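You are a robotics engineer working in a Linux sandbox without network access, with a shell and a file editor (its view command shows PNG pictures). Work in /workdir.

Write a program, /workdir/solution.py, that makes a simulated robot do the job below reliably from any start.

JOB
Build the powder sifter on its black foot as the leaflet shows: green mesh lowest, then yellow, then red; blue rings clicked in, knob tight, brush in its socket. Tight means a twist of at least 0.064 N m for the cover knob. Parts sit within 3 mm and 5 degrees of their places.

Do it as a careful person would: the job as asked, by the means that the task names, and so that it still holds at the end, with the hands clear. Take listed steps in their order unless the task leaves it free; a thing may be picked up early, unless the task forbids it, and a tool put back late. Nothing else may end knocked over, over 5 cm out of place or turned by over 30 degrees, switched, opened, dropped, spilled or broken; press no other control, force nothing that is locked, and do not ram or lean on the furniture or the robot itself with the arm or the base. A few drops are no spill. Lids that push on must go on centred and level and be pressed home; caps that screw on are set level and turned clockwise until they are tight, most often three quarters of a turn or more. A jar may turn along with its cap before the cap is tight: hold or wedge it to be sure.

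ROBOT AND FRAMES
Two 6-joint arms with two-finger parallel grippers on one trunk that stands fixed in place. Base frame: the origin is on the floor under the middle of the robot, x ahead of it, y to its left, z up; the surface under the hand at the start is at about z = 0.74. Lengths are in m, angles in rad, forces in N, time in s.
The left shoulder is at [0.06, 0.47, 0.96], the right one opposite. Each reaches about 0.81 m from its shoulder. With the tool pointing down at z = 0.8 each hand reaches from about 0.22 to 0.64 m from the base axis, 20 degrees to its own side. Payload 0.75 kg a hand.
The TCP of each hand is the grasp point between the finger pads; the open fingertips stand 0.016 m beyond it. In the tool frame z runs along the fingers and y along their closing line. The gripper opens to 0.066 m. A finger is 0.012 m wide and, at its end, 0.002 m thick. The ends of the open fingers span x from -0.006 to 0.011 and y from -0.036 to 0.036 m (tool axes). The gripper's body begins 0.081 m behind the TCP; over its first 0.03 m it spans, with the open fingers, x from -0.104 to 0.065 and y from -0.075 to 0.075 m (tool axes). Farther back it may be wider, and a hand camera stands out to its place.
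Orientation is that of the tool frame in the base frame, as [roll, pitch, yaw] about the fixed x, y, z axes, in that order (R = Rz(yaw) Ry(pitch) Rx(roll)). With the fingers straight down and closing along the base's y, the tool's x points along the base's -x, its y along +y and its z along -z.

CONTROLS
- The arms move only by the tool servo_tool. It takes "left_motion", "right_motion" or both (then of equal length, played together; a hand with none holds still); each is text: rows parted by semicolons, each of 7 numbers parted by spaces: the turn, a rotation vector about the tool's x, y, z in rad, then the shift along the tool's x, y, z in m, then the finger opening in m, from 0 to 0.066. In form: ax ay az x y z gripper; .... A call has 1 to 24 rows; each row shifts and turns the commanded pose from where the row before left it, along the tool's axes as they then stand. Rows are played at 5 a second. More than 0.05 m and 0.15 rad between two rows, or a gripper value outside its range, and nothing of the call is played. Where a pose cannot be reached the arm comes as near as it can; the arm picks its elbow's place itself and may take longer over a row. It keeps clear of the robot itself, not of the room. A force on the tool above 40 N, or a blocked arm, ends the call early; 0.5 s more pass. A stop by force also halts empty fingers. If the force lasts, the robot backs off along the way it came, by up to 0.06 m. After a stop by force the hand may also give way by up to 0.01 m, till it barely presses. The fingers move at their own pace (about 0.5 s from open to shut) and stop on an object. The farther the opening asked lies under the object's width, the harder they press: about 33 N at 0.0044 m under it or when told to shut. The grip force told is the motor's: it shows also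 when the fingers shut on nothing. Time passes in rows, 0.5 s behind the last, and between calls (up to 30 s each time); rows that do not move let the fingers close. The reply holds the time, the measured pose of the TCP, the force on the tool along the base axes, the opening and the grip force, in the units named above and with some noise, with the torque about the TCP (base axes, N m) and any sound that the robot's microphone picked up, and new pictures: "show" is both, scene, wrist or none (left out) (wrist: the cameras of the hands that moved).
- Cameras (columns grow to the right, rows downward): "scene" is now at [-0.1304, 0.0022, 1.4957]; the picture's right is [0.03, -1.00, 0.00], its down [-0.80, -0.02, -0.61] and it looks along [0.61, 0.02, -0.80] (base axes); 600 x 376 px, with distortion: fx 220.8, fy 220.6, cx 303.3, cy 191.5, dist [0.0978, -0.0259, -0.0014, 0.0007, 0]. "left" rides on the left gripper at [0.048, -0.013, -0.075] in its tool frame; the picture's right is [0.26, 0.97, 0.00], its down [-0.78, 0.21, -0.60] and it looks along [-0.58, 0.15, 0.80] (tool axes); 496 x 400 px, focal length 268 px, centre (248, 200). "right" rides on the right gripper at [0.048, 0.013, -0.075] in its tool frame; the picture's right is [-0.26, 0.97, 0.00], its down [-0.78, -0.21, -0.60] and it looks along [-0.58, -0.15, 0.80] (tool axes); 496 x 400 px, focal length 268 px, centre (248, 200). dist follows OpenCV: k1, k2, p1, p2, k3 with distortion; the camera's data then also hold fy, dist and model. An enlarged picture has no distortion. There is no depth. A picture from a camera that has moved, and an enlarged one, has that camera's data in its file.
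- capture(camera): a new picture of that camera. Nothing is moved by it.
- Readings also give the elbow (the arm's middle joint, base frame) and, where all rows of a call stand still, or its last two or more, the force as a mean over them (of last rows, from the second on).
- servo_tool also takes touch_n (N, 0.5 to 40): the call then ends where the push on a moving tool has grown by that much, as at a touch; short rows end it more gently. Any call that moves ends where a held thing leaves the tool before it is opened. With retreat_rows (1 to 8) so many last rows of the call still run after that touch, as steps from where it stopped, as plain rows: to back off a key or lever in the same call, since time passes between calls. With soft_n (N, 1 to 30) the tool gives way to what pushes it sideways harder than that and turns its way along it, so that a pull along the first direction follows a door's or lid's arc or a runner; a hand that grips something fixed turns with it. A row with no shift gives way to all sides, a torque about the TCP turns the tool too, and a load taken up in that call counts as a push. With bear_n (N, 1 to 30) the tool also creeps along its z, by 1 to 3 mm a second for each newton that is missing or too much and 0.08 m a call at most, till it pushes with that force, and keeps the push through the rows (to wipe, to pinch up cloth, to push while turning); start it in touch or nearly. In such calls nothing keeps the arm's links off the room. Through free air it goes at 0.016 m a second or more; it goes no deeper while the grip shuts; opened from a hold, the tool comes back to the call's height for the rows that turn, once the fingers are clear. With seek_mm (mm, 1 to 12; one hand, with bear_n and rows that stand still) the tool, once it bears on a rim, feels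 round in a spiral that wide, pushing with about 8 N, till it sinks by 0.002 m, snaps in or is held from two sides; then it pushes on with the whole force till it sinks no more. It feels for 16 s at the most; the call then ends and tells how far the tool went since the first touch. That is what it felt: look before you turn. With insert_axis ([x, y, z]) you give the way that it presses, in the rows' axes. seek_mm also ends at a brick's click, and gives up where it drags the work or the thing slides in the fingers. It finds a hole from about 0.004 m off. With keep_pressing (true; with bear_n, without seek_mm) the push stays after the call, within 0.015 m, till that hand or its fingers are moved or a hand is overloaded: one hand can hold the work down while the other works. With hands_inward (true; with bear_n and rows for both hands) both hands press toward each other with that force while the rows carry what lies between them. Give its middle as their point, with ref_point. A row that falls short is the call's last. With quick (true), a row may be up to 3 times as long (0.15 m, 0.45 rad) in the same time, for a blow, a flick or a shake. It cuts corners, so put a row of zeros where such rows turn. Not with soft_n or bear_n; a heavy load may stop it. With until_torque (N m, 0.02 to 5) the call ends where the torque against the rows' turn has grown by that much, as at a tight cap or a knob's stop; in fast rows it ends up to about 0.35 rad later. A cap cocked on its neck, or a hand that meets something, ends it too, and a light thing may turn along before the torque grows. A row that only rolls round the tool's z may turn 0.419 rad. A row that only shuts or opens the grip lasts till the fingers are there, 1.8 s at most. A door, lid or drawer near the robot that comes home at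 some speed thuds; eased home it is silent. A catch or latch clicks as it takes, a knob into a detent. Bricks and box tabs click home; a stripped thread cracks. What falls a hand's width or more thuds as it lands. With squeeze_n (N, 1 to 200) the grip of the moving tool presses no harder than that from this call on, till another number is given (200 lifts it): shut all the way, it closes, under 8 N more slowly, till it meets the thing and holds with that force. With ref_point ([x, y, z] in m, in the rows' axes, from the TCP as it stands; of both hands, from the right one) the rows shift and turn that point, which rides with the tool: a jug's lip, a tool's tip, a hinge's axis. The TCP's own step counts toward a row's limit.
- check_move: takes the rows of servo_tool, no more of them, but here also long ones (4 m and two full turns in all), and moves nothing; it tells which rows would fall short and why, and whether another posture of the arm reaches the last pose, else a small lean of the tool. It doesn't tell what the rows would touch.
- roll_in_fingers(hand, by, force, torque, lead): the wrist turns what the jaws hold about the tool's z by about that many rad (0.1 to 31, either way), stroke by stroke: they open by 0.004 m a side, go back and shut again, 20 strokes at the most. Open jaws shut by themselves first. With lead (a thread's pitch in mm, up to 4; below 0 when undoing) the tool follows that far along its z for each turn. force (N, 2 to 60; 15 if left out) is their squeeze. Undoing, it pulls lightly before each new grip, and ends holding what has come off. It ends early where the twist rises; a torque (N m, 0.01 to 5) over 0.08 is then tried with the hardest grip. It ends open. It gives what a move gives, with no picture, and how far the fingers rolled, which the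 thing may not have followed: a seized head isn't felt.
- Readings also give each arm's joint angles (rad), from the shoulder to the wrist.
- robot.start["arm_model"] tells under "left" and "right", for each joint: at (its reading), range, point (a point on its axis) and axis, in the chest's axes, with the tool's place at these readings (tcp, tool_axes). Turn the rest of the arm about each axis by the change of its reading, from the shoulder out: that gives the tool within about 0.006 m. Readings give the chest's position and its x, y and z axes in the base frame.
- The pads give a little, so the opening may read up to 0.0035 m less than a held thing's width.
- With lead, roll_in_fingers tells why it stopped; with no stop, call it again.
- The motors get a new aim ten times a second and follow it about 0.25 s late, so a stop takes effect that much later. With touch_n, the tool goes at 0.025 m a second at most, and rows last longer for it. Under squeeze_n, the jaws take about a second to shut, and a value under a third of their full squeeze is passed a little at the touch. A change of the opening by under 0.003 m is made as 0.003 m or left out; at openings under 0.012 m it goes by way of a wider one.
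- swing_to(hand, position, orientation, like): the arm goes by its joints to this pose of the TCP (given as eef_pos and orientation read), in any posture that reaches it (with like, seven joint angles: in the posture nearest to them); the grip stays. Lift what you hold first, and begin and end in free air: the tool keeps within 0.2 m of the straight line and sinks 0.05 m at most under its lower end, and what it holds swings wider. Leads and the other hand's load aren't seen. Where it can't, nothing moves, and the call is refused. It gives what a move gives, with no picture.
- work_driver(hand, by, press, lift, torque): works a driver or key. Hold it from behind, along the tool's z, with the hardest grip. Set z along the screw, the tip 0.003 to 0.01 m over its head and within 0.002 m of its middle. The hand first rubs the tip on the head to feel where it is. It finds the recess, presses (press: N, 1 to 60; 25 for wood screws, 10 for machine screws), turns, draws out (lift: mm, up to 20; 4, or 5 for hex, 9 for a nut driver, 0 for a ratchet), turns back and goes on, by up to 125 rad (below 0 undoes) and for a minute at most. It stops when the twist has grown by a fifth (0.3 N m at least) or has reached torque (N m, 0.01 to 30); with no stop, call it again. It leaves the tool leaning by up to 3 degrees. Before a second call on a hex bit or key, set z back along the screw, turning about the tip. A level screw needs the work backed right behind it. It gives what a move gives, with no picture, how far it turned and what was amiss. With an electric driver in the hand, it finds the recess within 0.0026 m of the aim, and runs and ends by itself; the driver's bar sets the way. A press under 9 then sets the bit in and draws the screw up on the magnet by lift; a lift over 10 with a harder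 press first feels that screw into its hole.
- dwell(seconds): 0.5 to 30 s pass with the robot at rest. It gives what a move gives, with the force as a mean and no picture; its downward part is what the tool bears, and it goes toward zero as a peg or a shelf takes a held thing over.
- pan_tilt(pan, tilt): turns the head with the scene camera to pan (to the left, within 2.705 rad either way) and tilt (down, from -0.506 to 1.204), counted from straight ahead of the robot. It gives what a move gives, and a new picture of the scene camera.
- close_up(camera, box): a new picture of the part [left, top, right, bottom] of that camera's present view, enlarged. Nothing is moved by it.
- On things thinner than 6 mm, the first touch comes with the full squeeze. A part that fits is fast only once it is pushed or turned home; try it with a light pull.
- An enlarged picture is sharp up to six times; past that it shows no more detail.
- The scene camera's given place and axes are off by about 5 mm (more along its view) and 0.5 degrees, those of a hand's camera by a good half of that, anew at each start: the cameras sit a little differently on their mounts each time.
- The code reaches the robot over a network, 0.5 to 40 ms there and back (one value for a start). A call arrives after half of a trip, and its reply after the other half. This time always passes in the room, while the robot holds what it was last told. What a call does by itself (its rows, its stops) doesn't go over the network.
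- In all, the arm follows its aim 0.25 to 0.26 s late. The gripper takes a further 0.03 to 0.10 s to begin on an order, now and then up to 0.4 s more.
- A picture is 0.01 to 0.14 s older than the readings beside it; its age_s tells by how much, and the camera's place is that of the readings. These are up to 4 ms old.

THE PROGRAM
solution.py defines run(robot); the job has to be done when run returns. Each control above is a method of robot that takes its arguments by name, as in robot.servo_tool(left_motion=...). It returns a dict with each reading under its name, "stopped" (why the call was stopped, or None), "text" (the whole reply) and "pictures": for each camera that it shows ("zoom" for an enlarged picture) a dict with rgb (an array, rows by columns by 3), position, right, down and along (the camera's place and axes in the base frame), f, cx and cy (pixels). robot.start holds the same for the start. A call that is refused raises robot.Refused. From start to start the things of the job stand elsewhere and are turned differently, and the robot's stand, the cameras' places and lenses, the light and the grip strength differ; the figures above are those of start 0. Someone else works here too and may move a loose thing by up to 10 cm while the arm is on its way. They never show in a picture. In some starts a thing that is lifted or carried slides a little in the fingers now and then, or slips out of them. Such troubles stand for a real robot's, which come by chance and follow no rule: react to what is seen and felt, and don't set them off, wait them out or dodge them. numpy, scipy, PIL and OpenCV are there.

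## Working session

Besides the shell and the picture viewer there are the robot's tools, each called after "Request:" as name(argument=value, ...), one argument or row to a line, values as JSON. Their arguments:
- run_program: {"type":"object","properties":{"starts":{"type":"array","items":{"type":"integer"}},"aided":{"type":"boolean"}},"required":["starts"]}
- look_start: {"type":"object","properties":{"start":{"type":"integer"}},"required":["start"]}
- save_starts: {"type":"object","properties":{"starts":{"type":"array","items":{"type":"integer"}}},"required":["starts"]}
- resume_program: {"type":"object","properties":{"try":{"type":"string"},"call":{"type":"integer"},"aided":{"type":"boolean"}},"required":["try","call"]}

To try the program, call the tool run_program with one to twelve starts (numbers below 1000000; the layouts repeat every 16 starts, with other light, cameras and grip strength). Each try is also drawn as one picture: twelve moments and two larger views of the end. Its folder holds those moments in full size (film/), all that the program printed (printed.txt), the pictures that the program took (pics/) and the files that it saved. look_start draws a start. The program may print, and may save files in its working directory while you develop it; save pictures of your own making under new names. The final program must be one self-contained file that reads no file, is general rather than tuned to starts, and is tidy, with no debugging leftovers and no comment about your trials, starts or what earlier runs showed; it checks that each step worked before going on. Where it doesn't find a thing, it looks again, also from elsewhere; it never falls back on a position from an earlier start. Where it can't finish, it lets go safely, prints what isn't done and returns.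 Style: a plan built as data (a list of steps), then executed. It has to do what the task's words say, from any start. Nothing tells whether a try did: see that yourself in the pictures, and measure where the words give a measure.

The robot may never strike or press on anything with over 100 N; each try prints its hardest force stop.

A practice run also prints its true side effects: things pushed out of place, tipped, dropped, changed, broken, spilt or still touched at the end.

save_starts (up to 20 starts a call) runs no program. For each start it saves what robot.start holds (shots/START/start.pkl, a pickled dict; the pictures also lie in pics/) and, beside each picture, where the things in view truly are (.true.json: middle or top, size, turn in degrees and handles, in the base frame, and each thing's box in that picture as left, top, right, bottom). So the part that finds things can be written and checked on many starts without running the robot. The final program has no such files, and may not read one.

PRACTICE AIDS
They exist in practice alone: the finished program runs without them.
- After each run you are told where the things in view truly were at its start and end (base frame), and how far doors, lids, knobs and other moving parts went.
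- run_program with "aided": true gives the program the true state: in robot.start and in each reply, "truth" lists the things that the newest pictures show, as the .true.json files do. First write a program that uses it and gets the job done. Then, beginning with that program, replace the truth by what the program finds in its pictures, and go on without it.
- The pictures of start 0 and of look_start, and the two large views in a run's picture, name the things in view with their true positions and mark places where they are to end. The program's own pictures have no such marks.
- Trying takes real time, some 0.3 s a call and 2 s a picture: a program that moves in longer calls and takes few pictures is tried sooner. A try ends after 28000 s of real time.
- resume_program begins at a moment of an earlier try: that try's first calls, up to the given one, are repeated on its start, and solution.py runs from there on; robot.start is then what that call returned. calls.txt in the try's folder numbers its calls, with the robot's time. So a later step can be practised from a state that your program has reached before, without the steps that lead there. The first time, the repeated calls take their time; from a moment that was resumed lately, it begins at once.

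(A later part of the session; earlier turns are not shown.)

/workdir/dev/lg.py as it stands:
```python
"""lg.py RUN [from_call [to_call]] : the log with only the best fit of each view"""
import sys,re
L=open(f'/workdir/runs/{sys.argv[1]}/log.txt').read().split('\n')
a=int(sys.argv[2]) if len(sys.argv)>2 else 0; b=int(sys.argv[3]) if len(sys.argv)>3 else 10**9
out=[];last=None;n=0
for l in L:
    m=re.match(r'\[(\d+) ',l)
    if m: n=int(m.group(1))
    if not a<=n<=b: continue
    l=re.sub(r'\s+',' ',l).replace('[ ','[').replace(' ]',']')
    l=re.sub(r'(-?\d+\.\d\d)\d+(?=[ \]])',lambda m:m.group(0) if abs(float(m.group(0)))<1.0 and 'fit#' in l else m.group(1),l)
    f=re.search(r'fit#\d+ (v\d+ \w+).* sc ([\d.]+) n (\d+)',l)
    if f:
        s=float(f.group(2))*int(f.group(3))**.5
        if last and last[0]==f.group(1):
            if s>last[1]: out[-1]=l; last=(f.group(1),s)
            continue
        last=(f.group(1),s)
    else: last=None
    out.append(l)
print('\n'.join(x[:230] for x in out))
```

Request:
run_program(
  starts=[6,0,2,8],
  aided=false,
)

```text
start 6: the program ran to its end; ended at 772 s after 678 calls; force stops 0; side effects: none; picture: runs/017_start6/film.png
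truly, at the start (base frame, m): sifter pan middle [0.55, 0.125, 0.77], turned -90.0 degrees; sifter frame middle [0.303, 0.089, 0.77], turned 139.0 degrees; green fine mesh middle [0.278, -0.106, 0.763], turned -12.0 degrees; lump sweeper middle [0.44, 0.182, 0.759], turned -90.0 degrees; sifter frame middle [0.33, 0.253, 0.77], turned -90.0 degrees; yellow medium mesh middle [0.372, -0.438, 0.763], turned 10.0 degrees; lump sweeper middle [0.467, 0.415, 0.759], turned -177.0 degrees; sifter frame middle [0.339, 0.41, 0.77], turned 127.0 degrees; red coarse mesh middle [0.316, -0.252, 0.763], turned 91.0 degrees; lump sweeper middle [0.392, -0.134, 0.759], turned -32.0 degrees; sifter cover middle [0.558, 0.292, 0.769], turned 8.0 degrees; sieve brush middle [0.55, 0.381, 0.811], turned -90.0 degrees; blue clamp ring middle [0.55, -0.145, 0.762], turned -90.0 degrees; blue clamp ring middle [0.55, -0.273, 0.762], turned -90.0 degrees; blue clamp ring middle [0.526, -0.466, 0.76], turned 6.0 degrees; cover knob middle [0.431, -0.316, 0.761], turned 48.0 degrees
truly, at the end (base frame, m): sifter pan middle [0.491, -0.011, 0.784], turned -143.0 degrees; sifter frame middle [0.49, -0.011, 0.814], turned -166.0 degrees; sifter frame middle [0.491, -0.01, 0.856], turned 6.0 degrees; sifter frame middle [0.491, -0.01, 0.898], turned -172.0 degrees; sifter cover middle [0.491, -0.009, 0.938], turned -59.0 degrees; sieve brush middle [0.406, -0.009, 0.825], turned -16.0 degrees; blue clamp ring middle [0.491, -0.01, 0.918], turned -53.0 degrees; blue clamp ring middle [0.491, -0.01, 0.876], turned -19.0 degrees; blue clamp ring middle [0.49, -0.011, 0.834], turned 138.0 degrees; cover knob middle [0.491, -0.009, 0.959], turned 3.0 degrees

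start 0: the program ran to its end; ended at 888 s after 814 calls; force stops 0; side effects: none; picture: runs/017_start0/film.png
truly, at the start (base frame, m): sifter pan middle [0.55, 0.025, 0.77], turned -90.0 degrees; sifter frame middle [0.33, 0.025, 0.77], turned -90.0 degrees; green fine mesh middle [0.292, -0.212, 0.763], turned 30.0 degrees; lump sweeper middle [0.293, -0.086, 0.759], turned 28.0 degrees; sifter frame middle [0.33, 0.153, 0.77], turned -90.0 degrees; yellow medium mesh middle [0.373, -0.529, 0.763], turned -6.0 degrees; lump sweeper middle [0.451, 0.353, 0.753], turned 150.0 degrees; sifter frame middle [0.33, 0.281, 0.77], turned -90.0 degrees; red coarse mesh middle [0.307, -0.358, 0.763], turned 102.0 degrees; lump sweeper middle [0.44, -0.273, 0.759], turned 133.0 degrees; sifter cover middle [0.55, 0.153, 0.769], turned -90.0 degrees; sieve brush middle [0.55, 0.281, 0.811], turned -90.0 degrees; blue clamp ring middle [0.55, -0.245, 0.762], turned -90.0 degrees; blue clamp ring middle [0.55, -0.373, 0.762], turned -90.0 degrees; blue clamp ring middle [0.586, -0.519, 0.762], turned -49.0 degrees; cover knob middle [0.468, -0.418, 0.761], turned -178.0 degrees
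truly, at the end (base frame, m): sifter pan middle [0.489, -0.11, 0.784], turned -56.0 degrees; sifter frame middle [0.489, -0.11, 0.814], turned -30.0 degrees; sifter frame middle [0.488, -0.109, 0.856], turned -76.0 degrees; yellow medium mesh middle [0.489, -0.109, 0.873], turned 147.0 degrees; lump sweeper middle [0.483, -0.09, 0.921], turned 31.0 degrees; sifter frame middle [0.489, -0.11, 0.898], turned -46.0 degrees; red coarse mesh middle [0.488, -0.11, 0.915], turned -140.0 degrees; lump sweeper middle [0.486, -0.102, 0.873], turned 116.0 degrees; sifter cover middle [0.502, -0.114, 0.945], turned -130.0 degrees; sieve brush middle [0.55, 0.281, 0.811], turned -90.0 degrees; blue clamp ring middle [0.489, -0.11, 0.918], turned -19.0 degrees; blue clamp ring middle [0.488, -0.109, 0.876], turned 6.0 degrees; blue clamp ring middle [0.489, -0.11, 0.834], turned 63.0 degrees; cover knob middle [0.468, -0.418, 0.761], turned -178.0 degrees; sifter foot middle [0.471, -0.11, 0.772], turned -180.0 degrees; sifter parts board middle [0.44, -0.11, 0.757], turned -90.0 degrees
 raise Setback('the %s arm was stopped on its way' % self.side)
<run_path>.Setback: the left arm was stopped on its way

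start 2: the program ran to its end; ended at 540 s after 458 calls; force stops 0; side effects: sifter mesh2 is still touched; picture: runs/017_start2/film.png
truly, at the start (base frame, m): sifter pan middle [0.6, 0.125, 0.77], turned -90.0 degrees; sifter frame middle [0.334, 0.093, 0.77], turned 35.0 degrees; green fine mesh middle [0.341, -0.091, 0.763], turned -59.0 degrees; lump sweeper middle [0.666, 0.438, 0.757], turned -151.0 degrees; sifter frame middle [0.38, 0.253, 0.77], turned -90.0 degrees; yellow medium mesh middle [0.369, -0.45, 0.763], turned 85.0 degrees; lump sweeper middle [0.483, 0.44, 0.759], turned 110.0 degrees; sifter frame middle [0.346, 0.448, 0.766], turned -98.0 degrees; red coarse mesh middle [0.348, -0.234, 0.763], turned 136.0 degrees; lump sweeper middle [0.489, -0.184, 0.759], turned 81.0 degrees; sifter cover middle [0.495, 0.269, 0.769], turned 179.0 degrees; sieve brush middle [0.6, 0.381, 0.811], turned -90.0 degrees; blue clamp ring middle [0.6, -0.145, 0.762], turned -90.0 degrees; blue clamp ring middle [0.6, -0.273, 0.762], turned -90.0 degrees; blue clamp ring middle [0.591, -0.416, 0.762], turned 163.0 degrees; cover knob middle [0.474, -0.375, 0.761], turned 31.0 degrees
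truly, at the end (base frame, m): sifter pan middle [0.54, -0.01, 0.784], turned -124.0 degrees; sifter frame middle [0.539, -0.01, 0.814], turned 79.0 degrees; green fine mesh middle [0.539, -0.011, 0.831], turned 39.0 degrees; lump sweeper middle [0.666, 0.437, 0.757], turned -150.0 degrees; sifter frame middle [0.539, -0.009, 0.856], turned -9.0 degrees; yellow medium mesh middle [0.54, -0.008, 0.873], turned 165.0 degrees; lump sweeper middle [0.534, -0.003, 0.873], turned 137.0 degrees; sifter frame middle [0.539, -0.009, 0.898], turned -84.0 degrees; red coarse mesh middle [0.359, -0.225, 0.938], turned 134.0 degrees; sifter cover middle [0.495, 0.269, 0.769], turned 179.0 degrees; sieve brush middle [0.6, 0.381, 0.811], turned -90.0 degrees; blue clamp ring middle [0.6, -0.145, 0.762], turned -90.0 degrees; blue clamp ring middle [0.539, -0.009, 0.876], turned -35.0 degrees; blue clamp ring middle [0.539, -0.01, 0.834], turned -93.0 degrees; sifter parts board middle [0.49, -0.01, 0.757], turned -90.0 degrees; sifter foot middle [0.521, -0.01, 0.772], turned 180.0 degrees
s was refused: %s' % (control, refusal))
<run_path>.Refusal: swing_to was refused: it found no way there; nothing moved

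start 8: the program ran to its end; ended at 902 s after 779 calls; force stops 0; side effects: none; picture: runs/017_start8/film.png
truly, at the start (base frame, m): sifter pan middle [0.65, 0.125, 0.77], turned -90.0 degrees; sifter frame middle [0.407, 0.057, 0.77], turned -27.0 degrees; green fine mesh middle [0.403, -0.126, 0.763], turned 139.0 degrees; lump sweeper middle [0.53, 0.146, 0.759], turned -48.0 degrees; sifter frame middle [0.411, 0.213, 0.77], turned -173.0 degrees; yellow medium mesh middle [0.451, -0.403, 0.763], turned 0.0 degrees; lump sweeper middle [0.532, 0.306, 0.759], turned 26.0 degrees; sifter frame middle [0.515, 0.451, 0.768], turned 13.0 degrees; red coarse mesh middle [0.391, -0.268, 0.763], turned 168.0 degrees; lump sweeper middle [0.532, -0.182, 0.759], turned 38.0 degrees; sifter cover middle [0.65, 0.253, 0.769], turned -90.0 degrees; sieve brush middle [0.65, 0.381, 0.811], turned -90.0 degrees; blue clamp ring middle [0.65, -0.145, 0.762], turned -90.0 degrees; blue clamp ring middle [0.65, -0.273, 0.762], turned -90.0 degrees; blue clamp ring middle [0.669, -0.434, 0.762], turned -66.0 degrees; cover knob middle [0.564, -0.326, 0.761], turned 56.0 degrees
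truly, at the end (base frame, m): sifter pan middle [0.589, -0.01, 0.784], turned -136.0 degrees; sifter frame middle [0.587, -0.011, 0.814], turned 21.0 degrees; sifter frame middle [0.587, -0.011, 0.856], turned -53.0 degrees; sifter frame middle [0.585, -0.011, 0.898], turned -91.0 degrees; sifter cover middle [0.584, -0.011, 0.938], turned -144.0 degrees; sieve brush middle [0.506, -0.009, 0.825], turned -30.0 degrees; blue clamp ring middle [0.585, -0.011, 0.918], turned -46.0 degrees; blue clamp ring middle [0.587, -0.011, 0.876], turned -2.0 degrees; blue clamp ring middle [0.587, -0.011, 0.834], turned 45.0 degrees; cover knob middle [0.584, -0.011, 0.959], turned 178.0 degrees
```

```bash
cd /workdir/dev; for s in 6 0 2 8; do echo == $s; python lg.py 017_start$s | grep -E "STEP|SETBACK|SEATED|REFUSED|TIGHT|TEXT|aside|socket|real time|Error" | cut -c1-150 | awk '{ if ($3=="STEP") printf "\n%s %s %s", $1,$4,$5; else if ($3=="SEATED") {$1="";$2="";$3="";$4=""; printf " |%s", $0} else {$2=""; printf " || %s", $0} }'; echo; done
```

```text
== 6
 || [17  fit#69 v13 socket p [0.3892 -0.0108 0.7687] d [-2.2 3.1 2.8] ax [-0. 0.] sc 0.68 n 287 err 0.35 0.12 || [22  fit#76 v16 socket p [0.3895 -0.0158 0.7689] d [-2.2 -4.5 3.9] ax [0. 0.] sc 0.71 n 295 err 0.33 0.12 || [23  socket [array([-86.5147, 1.1829, 16.74]), array([-86.28 , -3.8394, 16.87])] errors [array([-0.0155, -0.0083, 0.]), array([-0.0121, -0.0105, -
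[23 0 pan |    [0.40 0.00 -0.66] [0.15 0.01] 0.6603730971354133
[58 1 frame |    [0.39 -1.42 -0.35] [0.03 0.02] 0.6471318253904413
[91 2 green |    [-0.13 -0.86 -1.10] [0.05 -0.15] 0.5557797114872712
[129 3 ring || [170  TEXT servo_tool ['heard: snap']
[177 4 sweeper |    [-1.80 3.18 0.76] [0.22 -0.26] 0.5742354525031552
[221 5 frame |    [0.77 -1.02 0.19] [-0.03 0.02] 0.7244636473409827
[254 6 yellow |    [0.12 -0.30 -0.85] [-0.00 -0.09] 0.7518987883452077
[293 7 ring || [333  TEXT servo_tool ['heard: snap']
[340 8 sweeper |    [-0.34 1.88 -0.49] [-0.40 -1.19] 0.6033367027653461
[377 9 frame |    [-0.18 0.01 0.19] [-0.13 0.17] 0.705146059325226
[409 10 red |    [0.12 -2.10 -0.66] [-0.05 0.00] 0.6389289846888706
[450 11 ring || [491  TEXT servo_tool ['heard: snap']
[498 12 sweeper || [512  TIGHT route left clear 18 wanted 18 || [512  TIGHT route left clear 18 wanted 18 |    [0.73 1.46 0.59] [-0.23 -1.15] 0.6066973773267365
[564 13 cover |    [0.03 0.00 -0.77] [-0.06 -0.09] 0.5885673177043264
[594 14 knob |    [1.37 0.08 5.01] [0.26 -0.05] 0.611623639989694
[635 15 brush || [656  fit#499 v266 socket p [0.4063 -0.0015 0.7664] d [-2.4 4.6 0.] ax [0. -0.] sc 0.44 n 327 err 0.16 0.07 || [659  fit#500 v267 socket p [0.4314 -0.0141 0.7822] d [1.5 0.8 2.6] ax [-3.6 -1.3] sc 0.17 n 87 err 3.32 3.61 || [662  fit#506 v269 socket p [0.4059 -0.0088 0.7671] d [-1.2 -0.2 2.2] ax [-0.1 -0.1] sc 0.66 n 93 err 1.16 1.23 || [665  fit#509 v271 socket p [0.4088 -0.0057 0.7668] d [-0.2 0.3 0.] ax [0.1 -0.1] sc 0.64 n 98 err 0.93 1.22 || [668  fit#512 v273 socket p [0.4091 -0.0059 0.7662] d [0.5 0.3 -0.2] ax [-0.4 0.1] sc 0.65 n 103 err 0.82 1.13 || [671  fit#514 v275 socket p [0.4093 -0.006 0.7657] d [0.7 0.2 -0.7] ax [-0.2 0.] sc 0.60 n 122 err 0.63 0.72 |    [1.53 -1.41 1.33] [0.04 -0.61] 0.7175787444308569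 || [678  real time 2526
== 0
 || [17  fit#69 v13 socket p [0.419 -0.1176 0.7687] d [-1.5 5. 4.5] ax [0. -0.] sc 0.67 n 349 err 0.24 0.12 || [22  fit#76 v16 socket p [0.4184 -0.1308 0.7692] d [-2.7 -5.9 5.3] ax [0. 0.] sc 0.77 n 311 err 0.25 0.12 || [23  socket [array([-85.3593, 6.0506, 16.73]), array([-85.94 , -7.1634, 17.20])] errors [array([0.01 , -0.0089, -0.]), array([0.0176, -0.0244, -0.
[23 0 pan |    [0.13 -0.46 -0.55] [0.12 -0.04] 0.6077765728542291
[60 1 frame |    [1.12 0.06 0.11] [-0.07 0.04] 0.5658050944997539
[97 2 green |    [0.64 -1.12 -0.61] [-0.09 0.04] 0.4902460057929903
[134 3 ring || [175  TEXT servo_tool ['heard: snap']
[182 4 sweeper || [280  SETBACK the sweeper catches on the mesh |    [0.08 -0.78 0.39] [-0.03 0.52] 0.5994489430723476
[307 5 frame |    [0.82 -0.42 1.38] [-0.10 0.09] 0.6501747982646331
[347 6 yellow |    [1.43 -1.91 -0.49] [-0.00 0.09] 0.6389500115122652
[383 7 ring || [420  TEXT servo_tool ['heard: snap']
[427 8 sweeper |    [-0.19 -0.99 0.05] [0.08 0.81] 0.5887999918952772
[468 9 frame || [483  REFUSED swing_to it found no way there; nothing moved |    [0.47 0.50 0.27] [-0.03 -0.07] 0.664601815110782
[506 10 red |    [0.03 -0.99 -0.64] [-0.15 0.01] 0.5583363223944215
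[543 11 ring || [585  TEXT servo_tool ['heard: snap']
[592 12 sweeper |    [-5.66 -0.87 2.36] [3.55 -0.86] 0.23936615905373199 |    [7.24 -5.67 6.00] [7.99 11.68] 0.3467276528481021
[662 13 cover || [723  SETBACK the cover catches on the ring || [788  SETBACK the cover catches on the ring || [798  TEXT servo_tool ["left hand out of reach, approached as far as the arm can: row 5 (row 5: the arm can't take that pose from this posture; s || [800  TEXT servo_tool ["left hand out of reach, approached as far as the arm can: row 3 (row 3: the arm can't take that pose from this posture; s || [802  TEXT servo_tool ["left hand out of reach, approached as far as the arm can: row 1 (row 1: the arm can't take that pose from this posture; s || [804  TEXT servo_tool ["left hand out of reach, approached as far as the arm can: row 1 (row 1: the arm can't take that pose from this posture; s || [805  SETBACK the left arm does not reach || [814  TEXT servo_tool ["left hand out of reach, approached as far as the arm can: row 5 (row 5: the arm can't take that pose from this posture; s || [814  SETBACK the left arm was stopped on its way || [814  real time 3308
== 2
 || [17  fit#69 v13 socket p [0.4525 -0.0181 0.7691] d [-3.7 5.5 5.7] ax [0. -0.] sc 0.65 n 345 err 0.25 0.11 || [22  fit#76 v16 socket p [0.4521 -0.0282 0.7688] d [-2.6 -4. 3.3] ax [0. -0.] sc 0.67 n 315 err 0.32 0.12 || [23  socket [array([-86.3008, 7.6638, 17.11]), array([-86.6586, -2.4055, 16.81])] errors [array([0.00 , -0.0141, 0.]), array([-0.0028, -0.0068, 0.
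[23 0 pan |    [0.69 0.60 -0.37] [0.13 0.09] 0.7219451779029475
[55 1 frame |    [-1.04 -1.89 0.13] [0.00 0.10] 0.5984116139731352
[89 2 green || [95  SETBACK the mesh is not where it was |    [-0.26 -1.23 -1.08] [-0.01 0.08] 0.4887086297076224
[139 3 ring || [178  TEXT servo_tool ['heard: snap']
[185 4 sweeper |    [0.78 -1.91 0.27] [-0.01 0.74] 0.5477210379715597
[226 5 frame || [240  REFUSED swing_to it found no way there; nothing moved |    [0.65 0.16 0.16] [-0.03 -0.02] 0.7192103762758502
[262 6 yellow |    [0.21 -1.61 -0.79] [0.00 0.05] 0.6379573046440304
[304 7 ring || [343  TEXT servo_tool ['heard: snap']
[350 8 sweeper |    [0.86 1.69 0.03] [-0.15 -0.71] 0.7047228888540921
[398 9 frame || [412  REFUSED swing_to it found no way there; nothing moved |    [-0.23 0.28 0.38] [-0.08 -0.04] 0.6375945090195999
[433 10 red || [448  REFUSED swing_to it found no way there; nothing moved || [449  REFUSED swing_to it found no way there; nothing moved || [449  SETBACK swing_to was refused: it found no way there; nothing moved || [451  REFUSED swing_to it found no way there; nothing moved || [452  REFUSED swing_to it found no way there; nothing moved || [452  SETBACK swing_to was refused: it found no way there; nothing moved || [454  REFUSED swing_to it found no way there; nothing moved || [455  REFUSED swing_to it found no way there; nothing moved || [455  SETBACK swing_to was refused: it found no way there; nothing moved || [457  REFUSED swing_to it found no way there; nothing moved || [458  REFUSED swing_to it found no way there; nothing moved || [458  SETBACK swing_to was refused: it found no way there; nothing moved || [458  real time 1486
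== 8
 || [17  fit#69 v13 socket p [0.4956 -0.008 0.7685] d [-2.4 3.3 3.3] ax [0. -0.] sc 0.50 n 334 err 0.33 0.12 || [22  fit#76 v16 socket p [0.4957 -0.0052 0.7689] d [-1.7 -1.7 2.1] ax [-0. 0.] sc 0.55 n 300 err 0.35 0.13 || [23  socket [array([-87.0233, 1.3352, 16.52]), array([-86.8669, 4.14 , 16.88])] errors [array([-0.0056, -0.00 , 0.]), array([-0.0078, 0.0064, -0.]
[23 0 pan |    [-0.34 1.23 -0.39] [-0.04 0.20] 0.528496270176569
[55 1 frame || [65  TEXT servo_tool ["stopped in row 5 (right hand): the force on the tool changed by as much as was asked; the commanded pose now lies on the ro || [65  SETBACK the right arm was stopped on its way |    [-1.25 -0.54 -0.03] [-0.08 0.08] 0.5419104376776822
[115 2 green |    [-0.86 -0.28 -1.55] [0.06 0.00] 0.47467531845677535
[152 3 ring || [196  TEXT servo_tool ['heard: snap']
[203 4 sweeper |    [-1.55 -0.16 -0.05] [-0.04 0.40] 0.6237585909182642
[249 5 frame || [263  REFUSED swing_to it found no way there; nothing moved |    [0.36 -0.04 0.00] [-0.06 0.05] 0.5330492081872673
[286 6 yellow || [301  REFUSED swing_to it found no way there; nothing moved |    [-1.37 0.62 -1.74] [0.00 -0.04] 0.5791115474915517
[331 7 ring || [372  TEXT servo_tool ['heard: snap']
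[379 8 sweeper |    [-0.49 1.70 -0.49] [-0.16 -0.92] 0.5626714611469048
[425 9 frame |    [-0.34 0.04 0.17] [-0.03 0.07] 0.5577496170247618
[457 10 red || [472  REFUSED swing_to it found no way there; nothing moved |    [-0.13 0.25 -0.79] [0.02 0.11] 0.48022918372603673
[500 11 ring || [556  TEXT servo_tool ['heard: snap']
[563 12 sweeper |    [0.13 -0.52 0.47] [-0.27 -0.63] 0.5664252232085057
[620 13 cover |    [-1.00 0.14 -0.85] [-0.04 0.12] 0.4591930526250576
[654 14 knob |    [0.78 -1.26 4.92] [0.17 0.07] 0.48086448325370096
[737 15 brush || [749  REFUSED swing_to it found no way there; nothing moved || [757  fit#600 v318 socket p [0.5055 -0.0078 0.7664] d [-2.9 -1. -0.] ax [-0. 0.] sc 0.35 n 348 err 0.16 0.07 || [760  fit#603 v319 socket p [0.5192 0.0176 0.7723] d [-0.9 -0.9 0.4] ax [1.2 -0.5] sc 0.17 n 52 err 4.97 6.98 || [763  fit#607 v321 socket p [0.5106 -0.0136 0.7729] d [-1.2 -1.4 2.7] ax [-0.2 1.5] sc 0.57 n 76 err 1.22 1.56 || [766  fit#611 v323 socket p [0.509 -0.007 0.766] d [0.6 -0.3 -0.4] ax [-0.4 0.8] sc 0.55 n 106 err 0.90 1.05 || [769  fit#613 v325 socket p [0.5084 -0.0068 0.7662] d [-0. -0. -0.2] ax [0.1 0.2] sc 0.54 n 110 err 0.82 1.00 || [772  fit#615 v327 socket p [0.5094 -0.0065 0.7657] d [1. -0.3 -0.6] ax [-0.5 -0.1] sc 0.45 n 127 err 0.64 0.76 |    [0.60 -1.14 0.72] [-0.33 -0.42] 0.6254210608090612 || [779  real time 3193
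```

View /workdir/runs/017_start8/film.png

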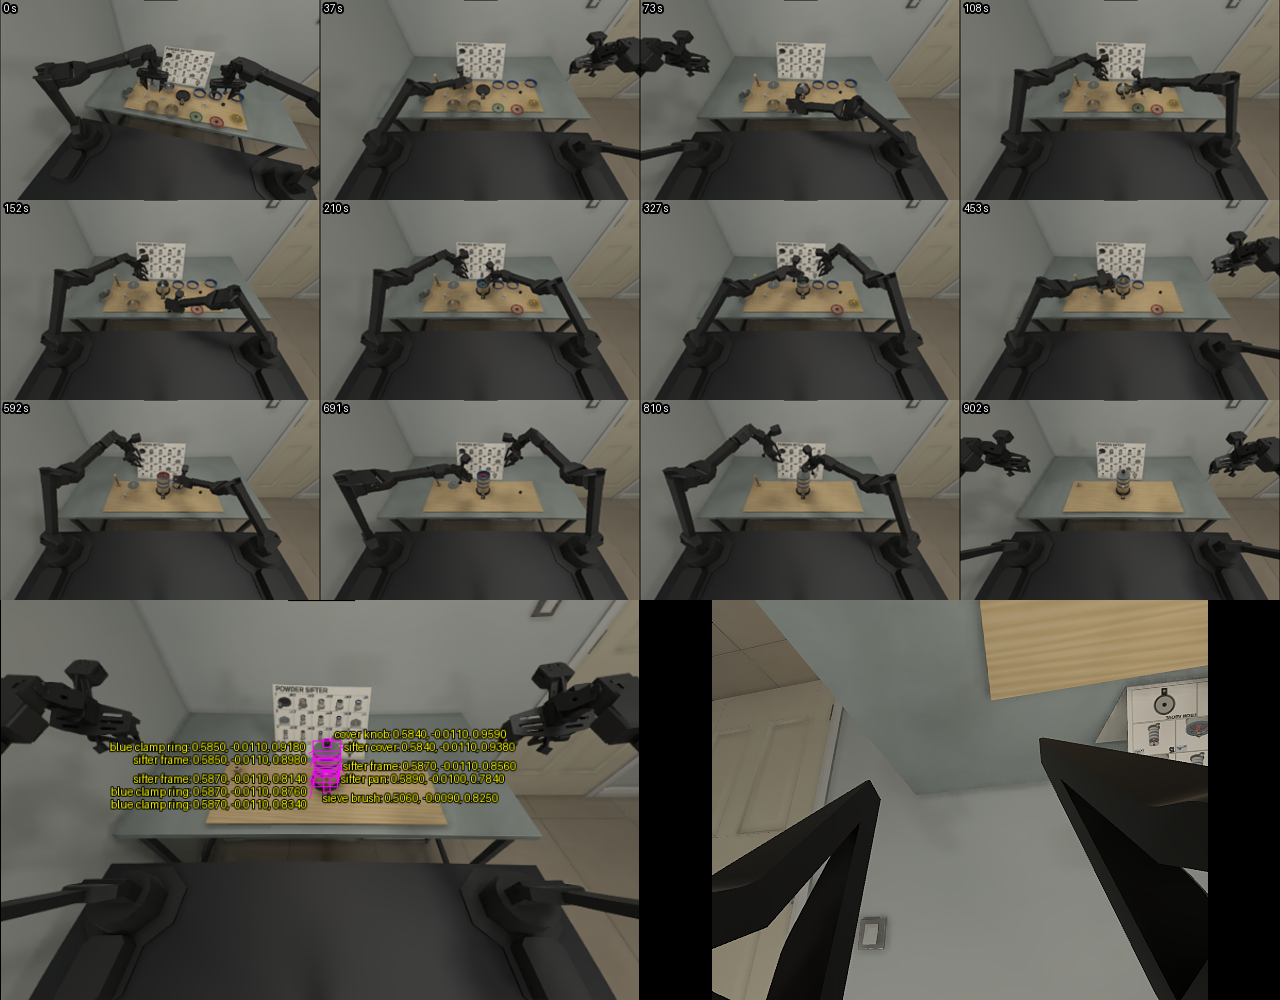

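```bash
cd /workdir/dev; wc -l src/*.py; cat src/a_head.py src/b_parts.py
```

```text
  133 src/a_head.py
  103 src/b_parts.py
  260 src/c_vision.py
  257 src/d_arm.py
  225 src/e_room.py
  109 src/f_survey.py
  506 src/g_work.py
   38 src/z_main.py
 1631 total
"""Builds the powder sifter on its foot, part by part, as the leaflet shows.

Every part is a solid of revolution, so its pose is found by fitting its rims
to the edges in a picture.  One hand carries a part while the camera of the
other watches it against the stack.  Lengths are in m and angles in rad, but
for the part drawings, which are in mm.
"""
import copy
from functools import cached_property

import cv2
import numpy as np
from scipy.spatial import ConvexHull
from scipy.spatial.distance import cdist
from scipy.spatial.transform import Rotation

MM = 0.001
DEG = np.pi / 180
UP = np.array([0.0, 0.0, 1.0])
BOARD = 0.752           # height of the board that the parts lie on
TABLE = 0.740
LEAFLET = 0.16          # how far behind the foot's middle the leaflet stands
WIDE = 0.066            # widest opening of the fingers
OTHER = {'left': 'right', 'right': 'left'}


class Setback(Exception):
    """A move or a check did not turn out as it should."""


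class Refusal(Setback):
    """The robot refused a call, and has not moved."""


class Lost(Setback):
    """A part is not where it was thought to be."""


# ---------------------------------------------------------------- geometry

def norm(v):
    return float(np.linalg.norm(v))


def unit(v):
    v = np.asarray(v, float)
    return v / (np.linalg.norm(v, axis=-1, keepdims=True) + 1e-12)


def turn(rotvec):
    return Rotation.from_rotvec(np.asarray(rotvec, float)).as_matrix()


def rotvec(matrix):
    return Rotation.from_matrix(matrix).as_rotvec()


def swing_between(a, b):
    """The shortest turn that takes the direction a to b, as a rotation vector."""
    c = np.cross(a, b)
    return unit(c) * np.arctan2(norm(c), np.dot(a, b))


def heading(azimuth):
    return np.array([np.cos(azimuth), np.sin(azimuth), 0.0])


def azimuth_of(v):
    return float(np.arctan2(v[1], v[0]))


def wrap(angle):
    return (angle + np.pi) % (2 * np.pi) - np.pi


def about(axis, angle):
    c, s = np.cos(angle), np.sin(angle)
    i, j = (axis + 1) % 3, (axis + 2) % 3
    m = np.eye(3)
    m[i, i], m[i, j], m[j, i], m[j, j] = c, -s, s, c
    return m


def tool_axes(azimuth, lean):
    """Axes of a tool that closes level and leans from straight down towards the azimuth."""
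    return about(2, azimuth) @ about(1, -lean) @ np.diag([-1.0, 1.0, -1.0])


class Pose:
    """A place p and axes R.  For a part, p is the middle of its underside and z its axis."""

    def __init__(self, p, R=None):
        self.p = np.array(p, float)
        self.R = np.eye(3) if R is None else np.array(R, float)

    @classmethod
    def standing(cls, p, axis):
        return cls(p, turn(swing_between(UP, unit(axis))))

    @property
    def axis(self):
        return self.R[:, 2]

    @property
    def tilt(self):
        return float(np.arccos(np.clip(self.R[2, 2], -1, 1)))

    def __mul__(self, other):
        return Pose(self.out(other.p), self.R @ other.R)

    def inverse(self):
        return Pose(-self.p @ self.R, self.R.T)

    def out(self, points):
        return np.asarray(points) @ self.R.T + self.p

    def into(self, points):
        return (np.asarray(points) - self.p) @ self.R

    def shifted(self, by):
        return Pose(self.p + by, self.R)

    def raised(self, by):
        return self.shifted(self.axis * by)

    def turned(self, by, centre):
        m = turn(by)
        return Pose(centre + m @ (self.p - centre), m @ self.R)

    def towards(self, other, share):
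        return Pose(self.p + share * (other.p - self.p),
                    self.R @ turn(share * rotvec(self.R.T @ other.R)))

# ------------------------------------------------------------------- parts

class Shape:
    """The drawing of a round part, in mm above its underside.

    tubes (inner radius, outer radius, low, high) are its bulk, rims (radius, height) the circles
    that show as edges, and walls (radius, low, high) the cylinders whose sides show.  pinch tells
    how it is taken: the radius of the pinched wall (0 for a pin or hub), the height of the
    fingertips and the thickness between them.  spokes (radius, height) bound what else stands out.
    """

    def __init__(self, name, tubes, rims=(), walls=(), middle=None, pinch=(0, 0, 0), spokes=(), lines=()):
        self.name = name
        self.tubes = np.reshape(tubes, (-1, 4)) * MM
        self.rims = np.reshape(rims, (-1, 2)) * MM
        self.walls = np.reshape(walls, (-1, 3)) * MM
        self.lines = np.reshape(lines, (-1, 2, 3)) * MM
        self.bulk = np.vstack([self.tubes[:, [1, 3]], np.reshape(spokes, (-1, 2)) * MM])
        self.radius, self.height = self.tubes[:, [1, 3]].max(0, initial=0)
        self.middle = self.height if middle is None else middle * MM
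        self.pinch_radius, self.pinch_height, self.thickness = np.array(pinch) * MM
        self.opening = self.thickness + 22 * MM
        self.hulls = []

    def in_fingers(self, tool, opening):
        """This shape with the fingers of a tool at that pose in its frame, which hide some of it."""
        both = copy.copy(self)
        for side in (-1, 1):
            corners = np.vstack([finger_edges(opening, side, back) for back in (0, 40, 72)])
            both.hulls = both.hulls + [ConvexHull(tool.out(corners)).equations - [0, 0, 0, 0.8 * MM]]
        return both


FOOT = Shape('foot', [(0, 61.5, 0, 12), (51, 58, 12, 21)],
             [(58, 22.3), (52.7, 22.7), (50.8, 20.4), (62, 11.7), (61.3, 0), (58.1, 14.4)], [(62, 1, 11)])
SOCKET = Shape('socket', [(7.5, 12.6, 0, 26)],
               [(12.25, 26.5), (9.4, 26.6), (7.4, 24.4), (12.6, 0), (12.65, 26)], [(12.6, 1, 25)])
PAN = Shape('pan', [(48, 50, 2, 36), (0, 48, 0, 3)], [(50, 36), (47.95, 36), (50, 2)], [(50, 3, 35)],
            pinch=(49, 24, 2))
FRAME = Shape('frame', [(47.5, 50, 25, 37), (43, 50, 7, 25), (43, 46.5, 0, 7)],
              [(50, 37), (47.75, 37), (43, 25), (47, 25), (43, 0), (50, 7)], [(50, 8, 36)], pinch=(46.5, 19.5, 7))
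MESH = Shape('mesh', [(38.2, 46.5, 0, 4), (0, 12, 0, 4), (0, 5.9, 4, 22)],
             [(46.5, 4), (38.2, 4), (12, 4), (4.3, 22), (5.9, 20.5), (46.5, 0.8)], [(5.9, 5, 20)],
             middle=4, pinch=(0, 11.5, 11.8))
RING = Shape('ring', [(47.5, 51.5, 11.6, 19.3), (43, 51.5, 7.3, 11.6), (43, 46.5, 0, 7.3)],
             [(51.5, 19.3), (48, 19.3), (43, 11.55), (46.9, 11.6), (43, 0), (51.5, 7.3)], [(51.5, 8, 19)],
             pinch=(47.2, 9.5, 8.5))
SWEEPER = Shape('sweeper', [(6.6, 11, 0, 14)], [(11, 13.6), (7.6, 14), (6.6, 12.9), (10.9, -0.2)], [(11, 5, 13)],
                pinch=(0, 9, 22), spokes=[(37, 5)])
COVER = Shape('cover', [(0, 51, 6, 10), (0, 20, 10, 12), (43, 46.5, 0, 6), (0, 8, 10, 23), (0, 3, 23, 34)],
              [(51, 10), (51, 6), (8, 13), (8, 23), (2, 34)], [(8, 14, 22), (2.9, 24, 33)],
              middle=10, pinch=(0, 18, 16))
KNOB = Shape('knob', [(0, 12.4, 0, 14), (0, 10, 14, 18)], [(10.05, 18), (12.6, 13.9), (12.65, 0)], [(12.6, 1, 13)],
             pinch=(0, 8, 25))
BRUSH = Shape('brush', [(0, 6.5, 1, 70), (0, 7.5, 70, 88), (0, 8, 88, 119)],
              [(7.5, 70.3), (7.5, 88), (8.5, 119), (5, 0)], [(6.6, 26, 68), (7.6, 72, 86)],
              middle=70, pinch=(0, 50, 13), spokes=[(14, 25), (12, 119)])

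SOCKET_ON_FOOT = np.array([-81, 0, 14.4]) * MM
NOTHING = Shape('nothing', [])
HERE = Pose(np.zeros(3))
TIP = np.array([3.7, 0, 16]) * MM       # between the fingertips, in the tool's frame
HEEL = np.array([8.5, 0, 16]) * MM      # their lowest edge when the tool leans


def finger_edges(opening, side, back):
    """Points on the four long edges of a finger, that many mm behind its tip, in the tool's frame."""
    across = np.array([(-1.1, -0.1), (8.5, -0.1), (8.6, 2.05), (-1.1, 2.0)])
    slopes = np.array([(-0.357, 0.097), (0.207, 0.097), (0.207, 0.422), (-0.357, 0.3)])
    x, y = (across + back * slopes).T
    return np.column_stack([x, side * (y + opening / MM / 2), np.full(4, 16.0 - back)]) * MM


def fingertips(opening):
    """The edges by which the fingertips show to their own camera."""
    lines = []
    for side in (-1, 1):
        tip, near, far = (finger_edges(opening, side, back) for back in (0, 20, 30))
        lines += [(tip[0], far[0]), (tip[0], tip[1]), (tip[2], near[2])]
    return Shape('fingertips', [], middle=16, lines=np.array(lines) / MM)


def hand_points(opening):
    """Points that span the hand with its cameras, in the tool's frame."""
    points = [finger_edges(opening, side, back) for side in (-1, 1) for back in (0, 10, 22, 36, 52, 70)]
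    for box in ([(-35, 35), (-75, 75), (-111, -81)], [(35, 65), (-28, 28), (-105, -68)],
                [(-104, -50), (-25, 25), (-150, -84)], [(-40, 40), (-40, 40), (-220, -130)]):
        ticks = [np.linspace(low, high, int((high - low) / 30) + 2) for low, high in box]
        points.append(np.stack(np.meshgrid(*ticks), -1).reshape(-1, 3) * MM)
    return np.vstack(points)


class Grasp:
    """A tool's pose in the frame of a part.  A wall is pinched on that side of the tool's heading."""

    def __init__(self, shape, azimuth, lean, side):
        self.azimuth, self.lean, self.side = azimuth, lean, side
        R = tool_axes(azimuth, lean)
        ahead, aside = 2 * MM * np.tan(lean), 0.0
        if shape.pinch_radius:
            ahead = 0.35 * (shape.height - shape.pinch_height + 3 * MM) * np.tan(lean + 12 * DEG)
            aside = side * np.sqrt(shape.pinch_radius ** 2 - ahead ** 2)
        self.tool = Pose(ahead * heading(azimuth) + aside * R[:, 1] + shape.pinch_height * UP - R @ TIP, R)
```

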